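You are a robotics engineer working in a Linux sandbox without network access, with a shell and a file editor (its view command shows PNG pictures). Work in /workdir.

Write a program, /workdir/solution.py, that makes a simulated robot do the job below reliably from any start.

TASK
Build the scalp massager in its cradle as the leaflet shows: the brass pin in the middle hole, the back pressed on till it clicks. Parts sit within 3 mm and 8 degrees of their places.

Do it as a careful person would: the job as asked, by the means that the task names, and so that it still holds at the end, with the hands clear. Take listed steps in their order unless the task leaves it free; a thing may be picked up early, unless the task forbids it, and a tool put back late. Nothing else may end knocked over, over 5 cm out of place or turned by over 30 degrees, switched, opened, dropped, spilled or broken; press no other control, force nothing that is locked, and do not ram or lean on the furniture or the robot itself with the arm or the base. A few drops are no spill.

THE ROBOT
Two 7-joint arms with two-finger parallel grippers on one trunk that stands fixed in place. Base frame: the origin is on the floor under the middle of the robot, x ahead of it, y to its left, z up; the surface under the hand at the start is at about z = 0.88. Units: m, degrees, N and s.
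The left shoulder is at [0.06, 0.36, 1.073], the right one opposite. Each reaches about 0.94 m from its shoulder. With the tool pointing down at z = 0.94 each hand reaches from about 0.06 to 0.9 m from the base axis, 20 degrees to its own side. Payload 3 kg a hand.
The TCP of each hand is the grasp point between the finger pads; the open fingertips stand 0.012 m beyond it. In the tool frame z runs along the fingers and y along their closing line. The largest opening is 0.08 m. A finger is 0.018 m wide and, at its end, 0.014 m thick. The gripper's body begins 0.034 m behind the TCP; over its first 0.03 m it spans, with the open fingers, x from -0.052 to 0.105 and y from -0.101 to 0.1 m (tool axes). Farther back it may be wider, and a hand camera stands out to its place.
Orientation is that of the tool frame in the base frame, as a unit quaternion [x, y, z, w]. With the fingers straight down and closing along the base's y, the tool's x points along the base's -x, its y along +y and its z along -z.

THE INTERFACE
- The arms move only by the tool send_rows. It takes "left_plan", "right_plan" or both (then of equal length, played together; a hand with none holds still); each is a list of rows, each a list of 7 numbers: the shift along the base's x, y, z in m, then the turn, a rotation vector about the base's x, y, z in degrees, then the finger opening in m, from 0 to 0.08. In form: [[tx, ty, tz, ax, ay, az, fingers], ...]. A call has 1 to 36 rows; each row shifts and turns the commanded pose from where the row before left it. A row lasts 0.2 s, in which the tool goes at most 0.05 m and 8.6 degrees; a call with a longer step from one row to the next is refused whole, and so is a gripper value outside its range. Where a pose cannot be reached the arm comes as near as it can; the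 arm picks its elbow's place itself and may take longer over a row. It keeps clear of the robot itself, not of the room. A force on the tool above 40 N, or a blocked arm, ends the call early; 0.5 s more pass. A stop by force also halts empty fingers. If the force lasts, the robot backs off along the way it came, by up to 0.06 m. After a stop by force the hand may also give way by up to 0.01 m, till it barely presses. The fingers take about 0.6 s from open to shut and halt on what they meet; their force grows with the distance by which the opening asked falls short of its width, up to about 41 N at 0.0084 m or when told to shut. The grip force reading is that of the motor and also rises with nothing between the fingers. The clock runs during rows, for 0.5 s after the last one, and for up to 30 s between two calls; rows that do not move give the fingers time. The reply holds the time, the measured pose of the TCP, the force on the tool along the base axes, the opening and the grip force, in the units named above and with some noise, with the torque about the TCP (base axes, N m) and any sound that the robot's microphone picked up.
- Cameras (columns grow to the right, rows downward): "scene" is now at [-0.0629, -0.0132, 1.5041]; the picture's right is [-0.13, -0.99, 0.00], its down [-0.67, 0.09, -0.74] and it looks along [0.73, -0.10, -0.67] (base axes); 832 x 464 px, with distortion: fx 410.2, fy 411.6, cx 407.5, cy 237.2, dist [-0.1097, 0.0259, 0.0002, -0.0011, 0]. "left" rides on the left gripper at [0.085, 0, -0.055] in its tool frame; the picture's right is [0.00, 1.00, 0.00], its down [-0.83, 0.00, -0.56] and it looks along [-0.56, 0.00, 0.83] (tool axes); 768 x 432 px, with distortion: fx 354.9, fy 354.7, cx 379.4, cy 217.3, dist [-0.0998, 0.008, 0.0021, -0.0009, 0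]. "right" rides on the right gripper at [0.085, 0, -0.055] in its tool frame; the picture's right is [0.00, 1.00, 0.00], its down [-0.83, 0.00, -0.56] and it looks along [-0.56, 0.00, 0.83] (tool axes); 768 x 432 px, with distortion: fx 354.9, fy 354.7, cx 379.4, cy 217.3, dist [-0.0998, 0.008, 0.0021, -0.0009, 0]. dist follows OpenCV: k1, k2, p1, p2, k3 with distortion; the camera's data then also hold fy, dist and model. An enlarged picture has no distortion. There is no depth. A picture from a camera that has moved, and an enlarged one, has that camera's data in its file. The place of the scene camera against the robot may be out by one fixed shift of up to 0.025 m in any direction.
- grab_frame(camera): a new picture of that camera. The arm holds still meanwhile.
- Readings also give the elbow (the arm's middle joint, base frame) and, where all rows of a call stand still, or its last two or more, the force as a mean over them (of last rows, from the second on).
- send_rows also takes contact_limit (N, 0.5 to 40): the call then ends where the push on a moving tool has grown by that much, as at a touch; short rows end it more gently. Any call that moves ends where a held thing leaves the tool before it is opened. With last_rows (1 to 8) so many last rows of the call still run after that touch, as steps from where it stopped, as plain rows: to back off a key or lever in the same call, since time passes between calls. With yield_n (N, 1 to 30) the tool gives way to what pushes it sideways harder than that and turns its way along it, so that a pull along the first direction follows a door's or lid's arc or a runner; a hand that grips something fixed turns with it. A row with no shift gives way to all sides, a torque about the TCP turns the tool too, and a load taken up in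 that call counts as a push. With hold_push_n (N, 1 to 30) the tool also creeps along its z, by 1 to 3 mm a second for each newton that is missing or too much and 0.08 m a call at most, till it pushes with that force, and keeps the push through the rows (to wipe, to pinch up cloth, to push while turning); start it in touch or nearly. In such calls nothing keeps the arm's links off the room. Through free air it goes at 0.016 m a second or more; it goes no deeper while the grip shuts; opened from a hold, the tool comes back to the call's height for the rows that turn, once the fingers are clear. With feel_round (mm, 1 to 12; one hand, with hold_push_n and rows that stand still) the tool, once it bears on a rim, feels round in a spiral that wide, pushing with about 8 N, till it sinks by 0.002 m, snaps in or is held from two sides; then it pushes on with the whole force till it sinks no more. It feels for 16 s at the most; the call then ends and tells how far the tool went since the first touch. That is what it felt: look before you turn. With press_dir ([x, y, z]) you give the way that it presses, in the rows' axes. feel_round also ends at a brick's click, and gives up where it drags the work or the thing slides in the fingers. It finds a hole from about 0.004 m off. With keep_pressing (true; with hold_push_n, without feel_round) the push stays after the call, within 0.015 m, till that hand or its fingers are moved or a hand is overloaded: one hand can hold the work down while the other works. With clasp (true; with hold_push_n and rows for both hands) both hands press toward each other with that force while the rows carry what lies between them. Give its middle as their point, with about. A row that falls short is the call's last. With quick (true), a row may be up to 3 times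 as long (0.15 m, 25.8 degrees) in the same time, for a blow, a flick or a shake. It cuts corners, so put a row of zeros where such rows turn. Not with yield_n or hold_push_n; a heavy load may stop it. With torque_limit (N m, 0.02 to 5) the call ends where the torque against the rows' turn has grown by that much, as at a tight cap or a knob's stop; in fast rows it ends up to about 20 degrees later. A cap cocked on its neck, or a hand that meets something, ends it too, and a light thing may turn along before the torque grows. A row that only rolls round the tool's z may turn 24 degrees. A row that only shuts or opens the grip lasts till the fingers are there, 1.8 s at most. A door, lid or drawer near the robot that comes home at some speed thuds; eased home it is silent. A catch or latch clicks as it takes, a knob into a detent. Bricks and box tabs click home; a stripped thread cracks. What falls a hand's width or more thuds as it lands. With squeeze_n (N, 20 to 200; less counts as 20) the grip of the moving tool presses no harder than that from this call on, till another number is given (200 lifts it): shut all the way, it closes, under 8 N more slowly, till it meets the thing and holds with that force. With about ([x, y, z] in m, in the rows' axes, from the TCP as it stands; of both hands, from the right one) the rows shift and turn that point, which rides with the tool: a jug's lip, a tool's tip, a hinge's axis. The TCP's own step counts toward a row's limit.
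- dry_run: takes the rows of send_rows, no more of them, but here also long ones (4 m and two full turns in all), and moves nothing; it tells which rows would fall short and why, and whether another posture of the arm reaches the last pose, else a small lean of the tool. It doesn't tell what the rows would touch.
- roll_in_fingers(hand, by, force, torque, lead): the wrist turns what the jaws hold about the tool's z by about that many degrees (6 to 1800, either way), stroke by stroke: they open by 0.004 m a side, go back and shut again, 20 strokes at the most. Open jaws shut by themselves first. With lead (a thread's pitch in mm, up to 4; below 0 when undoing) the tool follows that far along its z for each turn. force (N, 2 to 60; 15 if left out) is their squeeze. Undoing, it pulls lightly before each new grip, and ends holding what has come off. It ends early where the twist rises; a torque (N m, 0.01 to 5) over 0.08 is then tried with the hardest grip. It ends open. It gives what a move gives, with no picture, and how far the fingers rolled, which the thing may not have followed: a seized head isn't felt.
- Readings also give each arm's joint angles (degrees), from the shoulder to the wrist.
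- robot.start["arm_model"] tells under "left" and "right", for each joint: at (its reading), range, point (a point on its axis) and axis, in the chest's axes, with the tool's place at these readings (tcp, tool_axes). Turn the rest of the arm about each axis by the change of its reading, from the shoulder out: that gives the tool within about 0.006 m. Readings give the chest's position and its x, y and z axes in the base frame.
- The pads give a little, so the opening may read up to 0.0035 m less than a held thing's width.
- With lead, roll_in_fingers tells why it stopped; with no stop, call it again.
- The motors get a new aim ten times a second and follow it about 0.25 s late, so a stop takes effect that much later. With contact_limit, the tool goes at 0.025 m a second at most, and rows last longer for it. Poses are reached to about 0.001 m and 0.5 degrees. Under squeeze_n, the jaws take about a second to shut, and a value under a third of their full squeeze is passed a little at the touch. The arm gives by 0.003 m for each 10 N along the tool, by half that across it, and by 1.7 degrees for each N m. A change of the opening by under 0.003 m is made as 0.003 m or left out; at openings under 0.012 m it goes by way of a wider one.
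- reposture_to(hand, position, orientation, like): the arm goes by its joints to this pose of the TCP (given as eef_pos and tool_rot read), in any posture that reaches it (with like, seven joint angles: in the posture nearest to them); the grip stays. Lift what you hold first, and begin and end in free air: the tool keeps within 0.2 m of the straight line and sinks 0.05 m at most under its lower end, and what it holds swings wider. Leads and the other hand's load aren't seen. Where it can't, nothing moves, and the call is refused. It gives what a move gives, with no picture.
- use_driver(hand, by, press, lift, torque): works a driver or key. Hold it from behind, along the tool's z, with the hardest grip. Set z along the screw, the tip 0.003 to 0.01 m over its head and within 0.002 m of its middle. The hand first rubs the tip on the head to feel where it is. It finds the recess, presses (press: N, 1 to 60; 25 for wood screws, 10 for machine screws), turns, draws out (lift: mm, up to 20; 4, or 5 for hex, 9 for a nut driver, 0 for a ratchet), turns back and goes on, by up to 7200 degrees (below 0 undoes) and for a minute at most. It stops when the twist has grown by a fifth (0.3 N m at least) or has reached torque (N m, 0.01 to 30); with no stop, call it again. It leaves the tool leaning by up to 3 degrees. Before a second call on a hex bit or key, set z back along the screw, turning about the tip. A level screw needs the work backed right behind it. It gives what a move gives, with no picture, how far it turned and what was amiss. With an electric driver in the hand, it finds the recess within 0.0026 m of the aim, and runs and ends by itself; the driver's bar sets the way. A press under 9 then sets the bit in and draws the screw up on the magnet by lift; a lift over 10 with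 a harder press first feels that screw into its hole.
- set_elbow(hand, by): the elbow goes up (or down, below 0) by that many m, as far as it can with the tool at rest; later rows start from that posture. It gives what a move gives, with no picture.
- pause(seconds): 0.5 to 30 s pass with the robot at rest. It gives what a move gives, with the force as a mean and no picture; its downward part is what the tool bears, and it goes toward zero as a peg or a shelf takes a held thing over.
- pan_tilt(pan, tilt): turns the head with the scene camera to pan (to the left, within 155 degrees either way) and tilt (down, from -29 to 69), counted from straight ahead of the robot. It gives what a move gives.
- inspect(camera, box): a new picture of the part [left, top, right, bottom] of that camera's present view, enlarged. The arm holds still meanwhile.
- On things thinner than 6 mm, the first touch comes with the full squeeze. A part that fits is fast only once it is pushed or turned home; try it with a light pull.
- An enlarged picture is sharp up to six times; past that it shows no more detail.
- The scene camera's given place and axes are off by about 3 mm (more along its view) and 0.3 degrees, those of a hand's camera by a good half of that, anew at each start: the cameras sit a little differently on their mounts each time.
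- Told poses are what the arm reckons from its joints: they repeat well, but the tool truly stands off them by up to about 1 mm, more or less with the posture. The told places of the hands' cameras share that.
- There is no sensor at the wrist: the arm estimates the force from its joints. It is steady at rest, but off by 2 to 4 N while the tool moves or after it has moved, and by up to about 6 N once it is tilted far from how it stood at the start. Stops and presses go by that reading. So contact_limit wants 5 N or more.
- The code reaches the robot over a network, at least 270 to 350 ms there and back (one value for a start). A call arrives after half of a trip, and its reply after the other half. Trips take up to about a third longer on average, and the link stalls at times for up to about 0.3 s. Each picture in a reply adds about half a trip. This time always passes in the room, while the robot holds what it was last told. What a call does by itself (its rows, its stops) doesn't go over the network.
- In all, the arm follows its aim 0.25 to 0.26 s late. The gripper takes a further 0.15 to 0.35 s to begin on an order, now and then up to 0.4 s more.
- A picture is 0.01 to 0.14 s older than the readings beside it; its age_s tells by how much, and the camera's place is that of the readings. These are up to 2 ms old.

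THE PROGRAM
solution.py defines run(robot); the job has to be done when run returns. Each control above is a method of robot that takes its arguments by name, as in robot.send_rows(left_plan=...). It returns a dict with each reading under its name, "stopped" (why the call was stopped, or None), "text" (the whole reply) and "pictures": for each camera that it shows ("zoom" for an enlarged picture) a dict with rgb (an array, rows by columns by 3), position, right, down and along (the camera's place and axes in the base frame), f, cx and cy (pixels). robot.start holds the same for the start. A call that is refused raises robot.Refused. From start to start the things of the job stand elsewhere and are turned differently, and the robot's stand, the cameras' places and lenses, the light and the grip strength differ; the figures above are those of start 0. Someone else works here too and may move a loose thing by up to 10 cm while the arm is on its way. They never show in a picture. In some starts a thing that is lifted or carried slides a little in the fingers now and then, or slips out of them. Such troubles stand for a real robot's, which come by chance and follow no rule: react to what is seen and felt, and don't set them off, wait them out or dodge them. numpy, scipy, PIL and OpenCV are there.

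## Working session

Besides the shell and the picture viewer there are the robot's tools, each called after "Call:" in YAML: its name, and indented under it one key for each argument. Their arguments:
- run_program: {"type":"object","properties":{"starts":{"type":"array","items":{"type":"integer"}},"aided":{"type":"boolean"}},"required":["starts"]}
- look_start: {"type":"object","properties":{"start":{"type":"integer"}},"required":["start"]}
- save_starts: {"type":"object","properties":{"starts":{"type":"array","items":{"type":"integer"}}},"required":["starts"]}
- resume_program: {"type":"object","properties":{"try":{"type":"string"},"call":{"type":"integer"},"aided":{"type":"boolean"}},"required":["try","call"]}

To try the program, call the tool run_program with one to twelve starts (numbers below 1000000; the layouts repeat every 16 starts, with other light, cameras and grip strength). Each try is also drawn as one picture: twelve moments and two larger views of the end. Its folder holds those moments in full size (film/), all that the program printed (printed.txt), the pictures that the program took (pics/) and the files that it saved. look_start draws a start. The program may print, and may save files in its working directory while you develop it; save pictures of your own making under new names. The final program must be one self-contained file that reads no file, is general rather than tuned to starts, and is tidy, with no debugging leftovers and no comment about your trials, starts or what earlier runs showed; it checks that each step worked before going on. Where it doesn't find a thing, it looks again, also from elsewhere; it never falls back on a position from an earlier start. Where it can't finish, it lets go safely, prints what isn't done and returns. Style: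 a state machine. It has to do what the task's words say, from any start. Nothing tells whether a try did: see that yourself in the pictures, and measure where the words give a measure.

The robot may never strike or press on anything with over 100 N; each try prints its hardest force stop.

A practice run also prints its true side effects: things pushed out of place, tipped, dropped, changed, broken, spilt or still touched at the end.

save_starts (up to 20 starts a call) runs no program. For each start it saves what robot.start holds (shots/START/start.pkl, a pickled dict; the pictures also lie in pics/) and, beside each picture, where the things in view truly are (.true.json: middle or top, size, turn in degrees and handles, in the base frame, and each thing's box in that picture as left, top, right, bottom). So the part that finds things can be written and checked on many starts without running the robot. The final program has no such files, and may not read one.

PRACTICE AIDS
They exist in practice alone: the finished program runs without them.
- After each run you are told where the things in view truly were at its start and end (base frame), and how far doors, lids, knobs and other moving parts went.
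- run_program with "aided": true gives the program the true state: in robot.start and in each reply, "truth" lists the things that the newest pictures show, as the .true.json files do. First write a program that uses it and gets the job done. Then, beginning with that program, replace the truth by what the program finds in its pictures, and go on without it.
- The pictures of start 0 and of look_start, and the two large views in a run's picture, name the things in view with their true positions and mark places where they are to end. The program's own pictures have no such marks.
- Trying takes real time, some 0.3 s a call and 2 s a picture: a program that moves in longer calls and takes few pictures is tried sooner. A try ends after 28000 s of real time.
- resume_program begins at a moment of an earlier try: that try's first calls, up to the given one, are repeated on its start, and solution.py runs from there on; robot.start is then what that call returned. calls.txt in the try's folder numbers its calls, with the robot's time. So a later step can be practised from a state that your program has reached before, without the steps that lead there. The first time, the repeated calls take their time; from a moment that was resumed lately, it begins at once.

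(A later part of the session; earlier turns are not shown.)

View /workdir/dev/a.png

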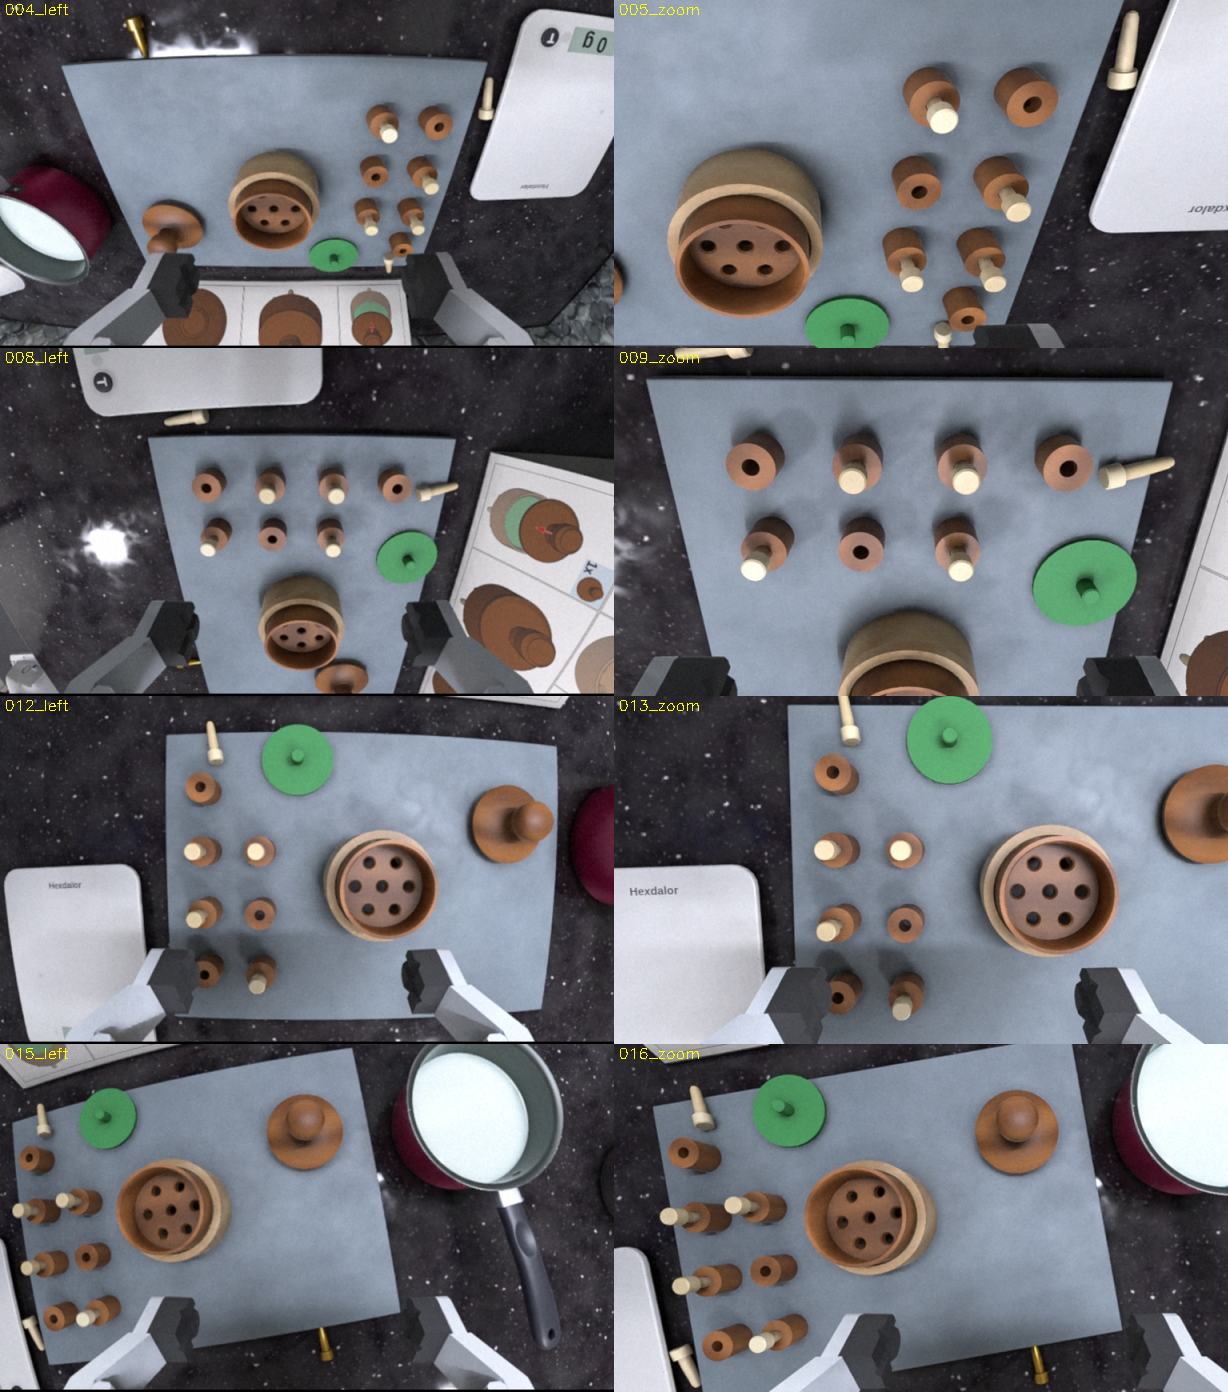

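```bash
cd /workdir && ls -la . dev dev/src runs && cat dev/src/00_head.py dev/src/10_shapes.py
```

```text
.:
total 56
drwxr-xr-x  7 agent agent  4096 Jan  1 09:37 .
drwxr-xr-x 22 root  root   4096 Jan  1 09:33 ..
drwxr-xr-x  3 agent agent  4096 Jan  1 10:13 dev
drwxr-xr-x  2 agent agent  4096 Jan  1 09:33 pics
drwxr-xr-x 11 agent agent  4096 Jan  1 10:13 runs
drwxr-xr-x 24 agent agent  4096 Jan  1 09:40 shots
-rw-r--r--  1 agent agent 25566 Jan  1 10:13 solution.py
drwxr-xr-x  3 agent agent  4096 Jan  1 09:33 start0

dev:
total 14748
drwxr-xr-x 3 agent agent    4096 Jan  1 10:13 .
drwxr-xr-x 7 agent agent    4096 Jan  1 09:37 ..
-rw-r--r-- 1 agent agent 2593044 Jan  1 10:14 a.png
-rw-r--r-- 1 agent agent 1483994 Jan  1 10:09 b.png
-rw-r--r-- 1 agent agent     576 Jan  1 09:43 cam.py
-rw-r--r-- 1 agent agent    1648 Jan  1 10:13 collect.py
-rw-r--r-- 1 agent agent    2641 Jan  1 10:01 lib0.py
-rw-r--r-- 1 agent agent 2731774 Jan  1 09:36 m0.png
-rw-r--r-- 1 agent agent 2780944 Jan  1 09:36 m1.png
-rw-r--r-- 1 agent agent 2740718 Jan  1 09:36 m2.png
-rw-r--r-- 1 agent agent 2713827 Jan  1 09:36 m3.png
-rw-r--r-- 1 agent agent     589 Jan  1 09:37 mont.py
-rw-r--r-- 1 agent agent    1520 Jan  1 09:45 plotlay.py
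drwxr-xr-x 2 agent agent    4096 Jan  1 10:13 src
-rw-r--r-- 1 agent agent    2437 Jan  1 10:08 t_ik.py
-rw-r--r-- 1 agent agent    1255 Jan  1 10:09 t_prof.py
-rw-r--r-- 1 agent agent     240 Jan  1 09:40 truth.py

dev/src:
total 40
drwxr-xr-x 2 agent agent 4096 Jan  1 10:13 .
drwxr-xr-x 3 agent agent 4096 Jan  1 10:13 ..
-rw-r--r-- 1 agent agent 2706 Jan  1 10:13 00_head.py
-rw-r--r-- 1 agent agent 9179 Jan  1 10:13 10_shapes.py
-rw-r--r-- 1 agent agent 8966 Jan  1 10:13 20_hand.py
-rw-r--r-- 1 agent agent 3067 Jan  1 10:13 30_view.py

runs:
total 44
drwxr-xr-x 11 agent agent 4096 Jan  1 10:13 .
drwxr-xr-x  7 agent agent 4096 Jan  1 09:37 ..
drwxr-xr-x  4 agent agent 4096 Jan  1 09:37 002_start7
drwxr-xr-x  4 agent agent 4096 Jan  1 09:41 004_start7
drwxr-xr-x  4 agent agent 4096 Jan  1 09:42 005_start7
drwxr-xr-x  4 agent agent 4096 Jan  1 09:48 006_start12
drwxr-xr-x  4 agent agent 4096 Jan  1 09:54 007_start12
drwxr-xr-x  4 agent agent 4096 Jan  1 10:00 008_start12
drwxr-xr-x  4 agent agent 4096 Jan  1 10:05 009_start12
drwxr-xr-x  4 agent agent 4096 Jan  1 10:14 010_start1
drwxr-xr-x  4 agent agent 4096 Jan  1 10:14 010_start4
"""Builds the scalp massager in its cradle: brass pin, six wooden pins, pressure disc, back.

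The parts are found with the hand cameras, by colour first and then by fitting their known shapes
to the edges in the pictures. Every grasp is chosen by checking a model of the hand against the
things around the part. A state machine (class Job) takes the leaflet's steps in their order and
looks at the result of each one before it goes on.
"""
import itertools
from collections import namedtuple

import cv2
import numpy as np
from scipy import ndimage
from scipy.spatial.transform import Rotation

MM = 0.001
UP = np.array([0.0, 0.0, 1.0])
TOOL_DOWN = np.diag([-1.0, 1.0, -1.0])
COUNTER_HEIGHT = 0.88

Pose = namedtuple("Pose", "p R")


class Setback(Exception):
    """A step did not go as planned; the job looks around and carries on from what it sees."""


# ---------------------------------------------------------------------------------- geometry

def unit(v):
    return v / np.linalg.norm(v, axis=-1, keepdims=True)


def spin(vector):
    return Rotation.from_rotvec(vector).as_matrix()


def spin_of(matrix):
    return Rotation.from_matrix(matrix).as_rotvec()


def yaw(degrees):
    return spin(np.multiply.outer(np.radians(degrees), UP))


def attitude(heading, tilt=0.0, roll=0.0):
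    """Tool axes. The camera looks along the heading; a positive tilt leans the fingers that way."""
    angles = np.stack(np.broadcast_arrays(heading, roll, np.negative(tilt)), -1)
    return Rotation.from_euler("ZXY", angles, degrees=True).as_matrix() @ TOOL_DOWN


def attitude_angles(R):
    heading, roll, pitch = Rotation.from_matrix(R @ TOOL_DOWN).as_euler("ZXY", degrees=True)
    return np.array([heading, -pitch, roll])


def turn_onto(a, b):
    """The shortest rotation that takes the direction a to the direction b."""
    normal = np.cross(a, b)
    sine = np.linalg.norm(normal)
    if sine < 1e-9:
        normal, sine = unit(np.cross(a, [0.6, 0.8, 0.0])), 1.0
        return spin(normal * (np.pi if a @ b < 0 else 0.0))
    return spin(normal / sine * np.arctan2(sine, a @ b))


def angle_between(a, b):
    return np.degrees(np.arccos(np.clip(a @ b, -1.0, 1.0)))


def direction(heading, elevation=0.0):
    h, e = np.broadcast_arrays(np.radians(heading), np.radians(elevation))
    return np.stack([np.cos(h) * np.cos(e), np.sin(h) * np.cos(e), np.sin(e)], -1)


def heading_of(v):
    return np.degrees(np.arctan2(v[1], v[0]))


def combinations(*values):
    """One array per argument; together they hold every combination of the values."""
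    return [grid.ravel() for grid in np.meshgrid(*values, indexing="ij")]


def raised(pose, height):
    return Pose(pose.p + height * UP, pose.R)


# ---------------------------------------------------------------------------------- the parts

class Shape:
    """A turned part. The outline runs from the foot to the top, as (radius, height) in mm."""
    CELL = 0.2 * MM
    BORDER = 12 * MM

    def __init__(self, name, outline, creases=()):
        self.name = name
        self.outline = np.array(outline, float) * MM
        self.creases = set(creases)
        self.radius, self.length = self.outline.max(0)
        step = unit(np.diff(self.outline, axis=0))
        self.normals = np.column_stack([step[:, 1], -step[:, 0]])
        self.field = self._distance_field()

    def _distance_field(self):
        size = np.ceil((self.outline.max(0) + [self.BORDER, 2 * self.BORDER]) / self.CELL).astype(int)
        spots = np.moveaxis(np.indices(size), 0, -1) * self.CELL - [0, self.BORDER]
        nearest = np.full(size, np.inf)
        inside = np.zeros(size, bool)
        for a, b in zip(self.outline, self.outline[1:]):
            share = np.clip((spots - a) @ (b - a) / ((b - a) @ (b - a)), 0, 1)
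            nearest = np.minimum(nearest, np.linalg.norm(spots - a - share[..., None] * (b - a), axis=-1))
            if a[1] != b[1]:
                crossing = a[0] + (spots[..., 1] - a[1]) * (b[0] - a[0]) / (b[1] - a[1])
                inside ^= ((a[1] > spots[..., 1]) != (b[1] > spots[..., 1])) & (spots[..., 0] < crossing)
        return np.where(inside, -nearest, nearest).astype(np.float32)

    def distance(self, radius, height):
        row = np.minimum(radius / self.CELL + 0.5, self.field.shape[0] - 1).astype(int)
        column = np.clip((height + self.BORDER) / self.CELL + 0.5, 0, self.field.shape[1] - 1).astype(int)
        return self.field[row, column]


def pin_shape(name, length):
    neck = length - 10
    return Shape(name, [(0, 0), (2.2, 0), (2.9, 1), (3.7, 4), (4.5, 20), (4.5, neck), (7, neck),
                        (7, length - 1), (6, length), (0, length)], creases=(6, 7))


WOOD = pin_shape("wooden pin", 44)
BRASS = pin_shape("brass pin", 38)
DISC = Shape("pressure disc", [(0, 0), (35, 0), (35, 4), (6, 4), (6, 18), (5, 19), (0, 19)], creases=(2, 4))
BACK = Shape("back", [(0, 0), (36, 0), (36, 8), (40, 8), (40, 11), (30, 16), (12, 20), (12, 28), (18, 35),
                      (18, 48), (13, 54), (0, 54)], creases=(3,))
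HEAD = Shape("head", [(0, 0), (40, 0), (40, 31), (37, 31), (36, 28), (36, 8), (0, 8)], creases=(2, 3))
CRADLE = Shape("cradle", [(36, 0), (49, 0), (49, 41), (42, 41), (42, 32), (36, 32), (36, 0)], creases=(2, 3))
STAND = Shape("stand", [(5, 0), (14, 0), (14, 21), (5, 21), (5, 0)], creases=(2, 3))
PINS = (BRASS, WOOD)

BOARD_HALF = np.array([150, 210]) * MM
BOARD_THICKNESS = 12 * MM
STAND_PLACES = np.array([(-90, 110), (-30, 110), (30, 110), (-90, 165), (-30, 165), (30, 165), (90, 165)]) * MM
HEAD_LIFT = 32 * MM
HEAD_FLOOR = 8 * MM
HOLE_CIRCLE = 24 * MM
HOLE_RADIUS = 4.6 * MM
PIN_HEAD = 10 * MM


class Body:
    """A turned part at a place: its foot and the direction from there to its top."""

    def __init__(self, shape, foot, axis=UP):
        self.shape = shape
        self.foot = np.array(foot, float)
        self.axis = unit(np.array(axis, float))

    def at(self, height):
        return self.foot + np.multiply.outer(height, self.axis)

    @property
    def middle(self):
        return self.at(self.shape.length / 2)

    @property
    def top(self):
        return self.at(self.shape.length)

    def moved(self, shift, turn=np.eye(3)):
        """The body turned about its middle and shifted."""
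        axis = turn @ self.axis
        return Body(self.shape, self.middle + shift - axis * self.shape.length / 2, axis)

    def into(self, pose):
        return Body(self.shape, (self.foot - pose.p) @ pose.R, self.axis @ pose.R)

    def out_of(self, pose):
        return Body(self.shape, pose.p + pose.R @ self.foot, pose.R @ self.axis)

    def bounds(self):
        spread = self.shape.radius * np.sqrt(np.maximum(1 - self.axis ** 2, 0))
        return np.minimum(self.foot, self.top) - spread, np.maximum(self.foot, self.top) + spread

    def distance(self, points):
        offset = points - self.foot
        height = offset @ self.axis
        radius = np.sqrt(np.maximum(np.einsum("...i,...i", offset, offset) - height ** 2, 0))
        return self.shape.distance(radius, height)

    def skin(self, spacing=2 * MM):
        """Points on the surface."""
        outline = self.shape.outline
        rings = np.vstack([np.linspace(a, b, int(np.linalg.norm(b - a) / spacing) + 2)
                           for a, b in zip(outline, outline[1:])])
        around = direction(np.arange(0, 360, 22.5)) @ turn_onto(UP, self.axis).T
        return (self.at(rings[:, 1])[:, None] + rings[:, :1, None] * around).reshape(-1, 3)

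    def edges(self, eye):
        """Points and tangents of the outline and the creases that face an eye."""
        shape = self.shape
        eye_height = (eye - self.foot) @ self.axis
        sideways = eye - self.at(eye_height)
        eye_radius = np.linalg.norm(sideways)
        toward = sideways / eye_radius
        across = np.cross(self.axis, toward)
        points, tangents = [], []
        for i, ((r, h), (r2, h2), (nr, nh)) in enumerate(zip(shape.outline, shape.outline[1:], shape.normals)):
            cosine = (r + nh / nr * (h - eye_height)) / eye_radius if nr > 1e-6 else 2.0
            if abs(cosine) < 1:
                count = max(1, int(np.hypot(r2 - r, h2 - h) / (1.5 * MM)))
                share = (np.arange(count)[:, None] + 0.5) / count
                for side in (1, -1):
                    out = cosine * toward + side * np.sqrt(1 - cosine ** 2) * across
                    run = (r2 - r) * out + (h2 - h) * self.axis
                    points.append(self.at(h) + r * out + share * run)
                    tangents.append(np.tile(unit(run), (count, 1)))
            mr, mh = shape.normals[i - 1]
            if i == 0 or mr * nh - mh * nr < 0:
                continue
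            angle = np.linspace(0, 2 * np.pi, int(np.clip(4000 * r, 16, 90)), endpoint=False)
            facing = sum(a * (eye_radius * np.cos(angle) - r) + b * (eye_height - h) > 0
                         for a, b in ((mr, mh), (nr, nh)))
            angle = angle[(facing == 1) | ((facing == 2) & (i in shape.creases))]
            out = np.outer(np.cos(angle), toward) + np.outer(np.sin(angle), across)
            points.append(self.at(h) + r * out)
            tangents.append(np.cross(self.axis, out))
        return np.vstack(points), np.vstack(tangents)


class Board:
    """The parts board: the middle of its top face and its heading."""

    def __init__(self, middle, heading):
        self.middle = np.array(middle, float)
        self.heading = heading
        self.R = yaw(heading)
        self.cradle = Body(CRADLE, self.middle)
        self.stands = [Body(STAND, self.place(*spot)) for spot in STAND_PLACES]
        self.height = self.middle[2]
        self.counter = self.height - BOARD_THICKNESS

    def place(self, x, y, z=0.0):
        return self.middle + np.stack(np.broadcast_arrays(x, y, z), -1) @ self.R.T

    def local(self, points):
        return (points - self.middle) @ self.R

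    def outside(self, points):
        """How far points lie beyond the board's rim, seen from above."""
        return (np.abs(self.local(points)[..., :2]) - BOARD_HALF).max(-1)

    def ground(self, points):
        return np.where(self.outside(points) < 0, self.height, self.counter)

    def bounds(self):
        spread = np.append(np.abs(self.R[:2, :2]) @ BOARD_HALF, 0)
        return self.middle - spread - BOARD_THICKNESS * UP, self.middle + spread

    def distance(self, points):
        return np.maximum(self.outside(points), points[..., 2] - self.height)

    def edges(self, eye):
        """Points and tangents of the rim, except where the eye also sees the board's side."""
        corners = self.place(*(BOARD_HALF * [(1, 1), (-1, 1), (-1, -1), (1, -1), (1, 1)]).T)
        points, tangents = [np.zeros((0, 3))], [np.zeros((0, 3))]
        for a, b in zip(corners, corners[1:]):
            if not 0 < np.cross(unit(b - a), UP) @ unit(eye - (a + b) / 2) < 0.3:
                points.append(np.linspace(a, b, 40)[1:-1])
                tangents.append(np.tile(unit(b - a), (38, 1)))
        return np.vstack(points), np.vstack(tangents)


def distance_to(things, points, limit=Shape.BORDER):
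    """The distance from each point to the nearest of the things, up to a limit."""
    flat = points.reshape(-1, 3)
    result = np.full(len(flat), limit)
    low, high = flat.min(0, initial=np.inf), flat.max(0, initial=-np.inf)
    columns = np.ascontiguousarray(flat.T)
    for thing in things:
        first, last = thing.bounds()
        first, last = first - limit, last + limit
        if (first > high).any() or (last < low).any():
            continue
        near = np.flatnonzero((columns[2] < last[2]) & (columns[1] > first[1]) & (columns[1] < last[1])
                              & (columns[0] > first[0]) & (columns[0] < last[0]))
        result[near] = np.minimum(result[near], thing.distance(flat[near]))
    return result.reshape(points.shape[:-1])
```

```bash
cd /workdir && cat dev/src/20_hand.py dev/src/30_view.py dev/collect.py dev/truth.py dev/mont.py
```

```text
# ---------------------------------------------------------------------------------- the hand

CAMERA_PLACE = np.array([0.085, 0.0, -0.055])
CAMERA_LOOK = unit(np.array([-0.5625, 0.0, 0.8268]))
CAMERA_AXES = np.array([[0.0, 1.0, 0.0], np.cross(CAMERA_LOOK, [0.0, 1.0, 0.0]), CAMERA_LOOK])
PAD_HALF_WIDTH = 9 * MM
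PAD_END = 12 * MM


def block(first, second):
    """The eight corners of a tapered block between two rectangles (x0, x1, y0, y1, z), in mm."""
    return np.array([[[(x, y, z) for y in (y0, y1)] for x in (x0, x1)]
                     for x0, x1, y0, y1, z in (first, second)], float) * MM


def block_skin(corners, spacing):
    spans = [np.linalg.norm(np.diff(corners, axis=k), axis=-1).max() for k in range(3)]
    shares = combinations(*(np.linspace(0, 1, int(span / spacing) + 2) for span in spans))
    shares = np.array(shares)[:, np.isin(shares, (0.0, 1.0)).any(0)]
    return np.einsum("in,jn,kn,ijkl->nl", *(np.stack([1 - s, s]) for s in shares), corners)


FINGER_BLOCKS = [block((-9, 9, 0, 14, 12), (-9, 9, 0, 14, -5)),
                 block((-9, 9, 6, 14.5, -5), (-10, 10, 16, 25.5, -23)),
                 block((-10, 10, 10, 25.5, -23), (-10.5, 10.5, 10, 25.5, -35))]
PALM_BLOCKS = [block((-16, 16, -96, 96, -34), (-18.5, 18.5, -105, 105, -48)),
               block((-18.5, 18.5, -105, 105, -48), (-26, 26, -105, 105, -100)),
               block((-52, -20, -16, 16, -43), (-52, -20, -16, 16, -81)),
               block((89, 93, -13, 13, -46), (72, 109, -13, 13, -64)),
               block((72, 109, -13, 13, -64), (80, 96, -13, 13, -83)),
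               block((74, 80, -6, 6, -64), (22, 36, -6, 6, -93)),
               block((-45, 45, -45, 45, -100), (-60, 60, -60, 60, -150))]


class HandPoints:
    """Points on the hand, for checking it against the things around."""

    def __init__(self, finger_spacing, palm_spacings):
        finger = np.vstack([block_skin(b, finger_spacing) for b in FINGER_BLOCKS])
        palm = np.vstack([block_skin(b, s) for b, s in zip(PALM_BLOCKS, palm_spacings)])
        self.points = np.vstack([finger, finger * [1, -1, 1], palm])
        self.side = np.repeat([0.5, -0.5, 0.0], [len(finger), len(finger), len(palm)])

    def placed(self, p, R, opening):
        """The points in the room; the arguments may hold many poses."""
        points = self.points @ np.swapaxes(R, -1, -2) + p[..., None, :]
        return points + np.multiply.outer(opening, self.side)[..., None] * R[..., None, :, 1]


FINE_HAND = HandPoints(2.5 * MM, np.array([4, 14, 5, 5, 8, 8, 30]) * MM)
ROUGH_HAND = HandPoints(12 * MM, np.array([25, 300, 30, 30, 60, 60, 300]) * MM)


class Kinematics:
    """The arm's joints, and the posture that it takes when it follows a path of the tool."""
    ELBOW, WRIST = 3, 5

    def __init__(self, model, chest):
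        self.rest = np.radians(model["at"])
        self.limits = np.radians(model["range"])
        self.pivots = np.array(model["point"]) + chest
        self.axes = unit(np.array(model["axis"], float))
        self.tool = Pose(np.array(model["tcp"]) + chest, Rotation.from_matrix(np.transpose(model["tool_axes"])).as_matrix())
        self.shoulder = self.pivots[0]
        to_tool = (self.tool.p - self.pivots[self.WRIST]) @ self.tool.R
        self.tool_length, self.tool_offset = to_tool[2], np.hypot(*to_tool[:2])
        self.length = sum(np.linalg.norm(self.pivots[self.ELBOW] - self.pivots[k]) for k in (0, self.WRIST))

    def forward(self, joints):
        R, shift = np.eye(3), np.zeros(3)
        pivots, axes = np.empty((7, 3)), np.empty((7, 3))
        for i, turn in enumerate(spin(self.axes * (joints - self.rest)[:, None])):
            pivots[i], axes[i] = R @ self.pivots[i] + shift, R @ self.axes[i]
            R = R @ turn
            shift = pivots[i] - R @ self.pivots[i]
        return Pose(R @ self.tool.p + shift, R @ self.tool.R), pivots, axes

    def spare_reach(self, p, R):
        """How much farther the wrist could be from the shoulder; the arguments may hold many poses."""
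        offset = p - self.tool_length * R[..., 2] - self.shoulder
        along = (offset * R[..., 2]).sum(-1)
        across = np.sqrt(np.maximum((offset ** 2).sum(-1) - along ** 2, 0))
        return self.length - np.hypot(along, across - self.tool_offset)

    def follow(self, joints, path):
        """The joint angles at each pose of a path, or None where the arm cannot follow it."""
        postures = []
        for goal in path:
            before = joints
            for _ in range(6):
                tool, pivots, axes = self.forward(joints)
                error = np.append(goal.p - tool.p, spin_of(goal.R @ tool.R.T))
                if np.abs(error).max() < 1.5 * MM:
                    break
                J = np.vstack([np.cross(axes, tool.p - pivots).T, axes.T])
                joints = joints + J.T @ np.linalg.solve(J @ J.T + 1e-5 * np.eye(6), error)
            else:
                return None
            spare = np.minimum(joints - self.limits[:, 0], self.limits[:, 1] - joints).min()
            if spare < np.radians(4) or np.abs(joints - before).max() > np.radians(28):
                return None
            postures.append(joints)
        return np.array(postures)


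def line(start, goal, windings=0, stride=0.035, swing=7.0):
    """Poses from start to goal that set off and arrive gently; windings adds full turns of heading."""
    first, last = attitude_angles(start.R), attitude_angles(goal.R)
    change = last - first
    change[0] = (change[0] + 180) % 360 - 180 + 360 * windings
    turning = np.hypot(abs(change[0]) + 0.5 * abs(change[2]), abs(change[1]) + 0.5 * abs(change[2]))
    count = int(max(np.linalg.norm(goal.p - start.p) / stride, turning / swing)) + 3
    speeds = np.minimum(np.minimum(np.arange(count) + 1, count - np.arange(count)), 3.0)
    speeds = np.append(speeds, 1.0) if count < 4 else np.insert(speeds, count // 2, 3.0)
    shares = np.cumsum(speeds) / speeds.sum()
    turns = attitude(*(first + np.outer(shares, change)).T)
    return [Pose(start.p + s * (goal.p - start.p), R) for s, R in zip(shares, turns)]


class Arm:
    """One arm: what it was last told, what it reads, and its hand camera."""
    ROWS_PER_CALL = 36

    def __init__(self, robot, side, readings):
        self.robot, self.side, self.readings = robot, side, readings
        self.kinematics = Kinematics(robot.start["arm_model"][side], robot.start["chest position"])
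        self.lens = robot.start["pictures"][side]
        self.camera_error = np.zeros(3)
        self.aim = self.pose
        self.opening = min(self.width, 0.08)
        self.heard = ""

    @property
    def pose(self):
        return Pose(np.array(self.readings[self.side + "_eef_pos"], float),
                    Rotation.from_quat(self.readings[self.side + "_tool_rot"]).as_matrix())

    @property
    def joints(self):
        return np.radians(self.readings[self.side + "_joint angles"])

    @property
    def width(self):
        return self.readings[self.side + "_grip_width"]

    @property
    def force(self):
        return np.array(self.readings[self.side + "_ft_force"], float)

    def send(self, path, **options):
        """Runs along a path. Returns why the arm was stopped, or None."""
        for first in range(0, len(path), self.ROWS_PER_CALL):
            rows = []
            for pose in path[first:first + self.ROWS_PER_CALL]:
                turn = np.degrees(spin_of(pose.R @ self.aim.R.T))
                rows.append([float(v) for v in (*(pose.p - self.aim.p), *turn, self.opening)])
                self.aim = pose
            reply = self.robot.send_rows(**{self.side + "_plan": rows}, **options)
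            self.readings.update(reply)
            self.heard += str(reply.get("heard") or "")
            if reply["stopped"]:
                self.aim = self.pose
                return reply["stopped"]
        return None

    def set_fingers(self, opening, **options):
        self.opening = float(np.clip(opening, 0.0, 0.08))
        self.send([self.aim], **options)

    def picture(self, points=None):
        """A picture of the hand camera; with points, enlarged so that it just holds them."""
        if points is None:
            return View(self.robot.grab_frame(camera=self.side)["pictures"][self.side], self)
        right, down, along = CAMERA_AXES @ self.pose.R.T
        whole = View(dict(self.lens, position=self.pose.p + self.pose.R @ CAMERA_PLACE,
                          right=right, down=down, along=along), self)
        pixels = whole.project(points)
        size = np.array(whole.size, float)
        low, high = np.clip(pixels.min(0), 0, size), np.clip(pixels.max(0), 0, size)
        half = size / 2 * np.clip(((high - low) / size).max(), 0.18, 1.0)
        middle = np.clip((low + high) / 2, half, size - half)
        box = [int(v) for v in (*(middle - half), *(middle + half))]
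        return View(self.robot.inspect(camera=self.side, box=box)["pictures"]["zoom"], self)


# ---------------------------------------------------------------------------------- pictures

class View:
    """A picture with its camera. The camera's place and axes can be corrected after the fact."""

    def __init__(self, picture, arm=None):
        self.rgb = np.asarray(picture["rgb"])
        self.size = self.rgb.shape[1::-1]
        self.focal = np.array([picture["f"], picture.get("fy") or picture["f"]])
        self.centre = np.array([picture["cx"], picture["cy"]])
        self.distortion = picture["dist"][:4] if picture.get("dist") is not None else np.zeros(4)
        self.told = np.array(picture["position"], float)
        self.axes = Rotation.from_matrix([picture["right"], picture["down"], picture["along"]]).as_matrix()
        self.eye = self.told
        self.arm = arm
        self.free = np.ones(self.rgb.shape[:2], np.uint8)
        if arm is not None:
            self.tool = arm.pose
            self.eye = self.told + self.tool.R @ arm.camera_error
            self._mask_fingers(arm.width)

    def _mask_fingers(self, width):
        for corners, side in itertools.product(FINGER_BLOCKS, (1, -1)):
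            grown = corners + 1.5 * MM * np.sign(corners - corners.mean((0, 1, 2)))
            points = (block_skin(grown, 6 * MM) + [0, width / 2, 0]) * [1, side, 1]
            hull = cv2.convexHull(self.project(self.tool.p + points @ self.tool.R.T).astype(np.int32))
            cv2.fillConvexPoly(self.free, hull, 0)

    def project(self, points):
        local = (points - self.eye) @ self.axes.T
        flat = local[..., :2] / np.maximum(local[..., 2:], 1e-3)
        flat = flat / np.maximum(np.linalg.norm(flat, axis=-1, keepdims=True) / 1.7, 1.0)
        x, y = flat[..., 0], flat[..., 1]
        k1, k2, p1, p2 = self.distortion
        r2 = x * x + y * y
        scale = 1 + k1 * r2 + k2 * r2 * r2
        bent = np.stack([x * scale + 2 * p1 * x * y + p2 * (r2 + 2 * x * x),
                         y * scale + 2 * p2 * x * y + p1 * (r2 + 2 * y * y)], -1)
        return bent * self.focal + self.centre

    def pixels_per_metre(self, point):
        return self.focal[0] / max((point - self.eye) @ self.axes[2], 0.02)

    def shows(self, points, things=()):
        """Which points lie in the picture, hidden neither by the fingers nor by the things."""
        shown = sample(self.free, self.project(points), cv2.INTER_NEAREST) > 0
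        if len(things) and shown.any():
            starts = points[shown][:, None]
            rays = starts + np.arange(1.0, 85.0, 1.4)[:, None] * MM * unit(self.eye - starts)
            shown[shown] = distance_to(things, rays, 0.0).min(1) > -0.25 * MM
        return shown


def sample(image, pixels, method=cv2.INTER_LINEAR):
    """The image's values at an array of (column, row); zero outside of it."""
    flat = pixels.reshape(-1, 2)
    padded = np.resize(flat, (len(flat) // 1024 + 1, 1024, 2)).astype(np.float32)
    values = cv2.remap(image, padded, None, method).reshape(-1, *image.shape[2:])
    return values[:len(flat)].reshape(*pixels.shape[:-1], *image.shape[2:])


def run(robot):
    import pickle
    rd=dict(robot.start); L=Arm(robot,'left',rd); Rr=Arm(robot,'right',rd)
    cup=np.array([t for t in robot.start['truth'] if t['name']=='massager head'][0]['centre'])*[1,1,0]+[0,0,0.892]
    out=[]; truth={}
    def go(a,goal):
        for w in (0,-1,1):
            path=line(a.aim,goal,w); q=a.kinematics.follow(a.joints,path)
            if q is not None: break
        else:
            print('no path'); return False
        s=a.send(path+[path[-1]]); print(a.side,len(path),s,np.round((a.pose.p-goal.p)*1e3,1),np.round(np.degrees(spin_of(a.pose.R@goal.R.T)),2),np.round(np.degrees(a.joints)),np.round(np.degrees(a.joints-q[-1])))
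        return True
    class Tap:
        start=robot.start
        def __getattr__(s,n):
            def f(**k):
                r=getattr(robot,n)(**k)
                if r.get('pictures'):
                    pic=list(r['pictures'].values())[0]
                    out.append((pic,k['camera'],{a:b for a,b in rd.items() if a.startswith(('left_','right_'))}))
                    for t in r.get('truth',[]): truth[t['name'],tuple(t['centre'])]=t
                return r
            return f
    L.robot=Tap(); 
    go(Rr,Pose(np.array([0.36,-0.33,1.2]),attitude(0)))
    for eye,R in [((-0.20,0.03,0.27),attitude(0,0)),((0.0,0.25,0.27),attitude(-90,-8)),((0.03,0.07,0.28),attitude(180,-30)),((-0.03,-0.12,0.30),attitude(170,-34))]:
        go(L,Pose(cup+eye-R@CAMERA_PLACE,R))
        L.picture()
        L.picture(cup+np.array([[-0.13,-0.03,0],[0.14,0.22,0],[-0.13,0.22,0],[0.14,-0.03,0]]))
    pickle.dump((robot.start,out,list(truth.values())),open('views.pkl','wb'))
import json
def truth(i):
    T={}
    for c in ['scene','left','right']:
        for t in json.load(open(f'/workdir/shots/{i}/pics/000_{c}.true.json'))['things']:
            T[(t['name'],tuple(t['centre']))]=t
    return list(T.values())
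import sys, cv2, numpy as np
out=sys.argv[1]; cols=int(sys.argv[2]); sc=float(sys.argv[3]); fs=sys.argv[4:]
ims=[cv2.imread(f) for f in fs]
H=max(i.shape[0] for i in ims); W=max(i.shape[1] for i in ims)
tiles=[]
for f,i in zip(fs,ims):
    t=np.zeros((H,W,3),np.uint8); t[:i.shape[0],:i.shape[1]]=i
    t=cv2.resize(t,None,fx=sc,fy=sc,interpolation=cv2.INTER_AREA)
    cv2.putText(t,f.split('/')[-1][:-4],(4,14),0,0.5,(0,255,255),1); tiles.append(t)
while len(tiles)%cols: tiles.append(tiles[0]*0)
cv2.imwrite(out,np.vstack([np.hstack(tiles[k:k+cols]) for k in range(0,len(tiles),cols)]))
```

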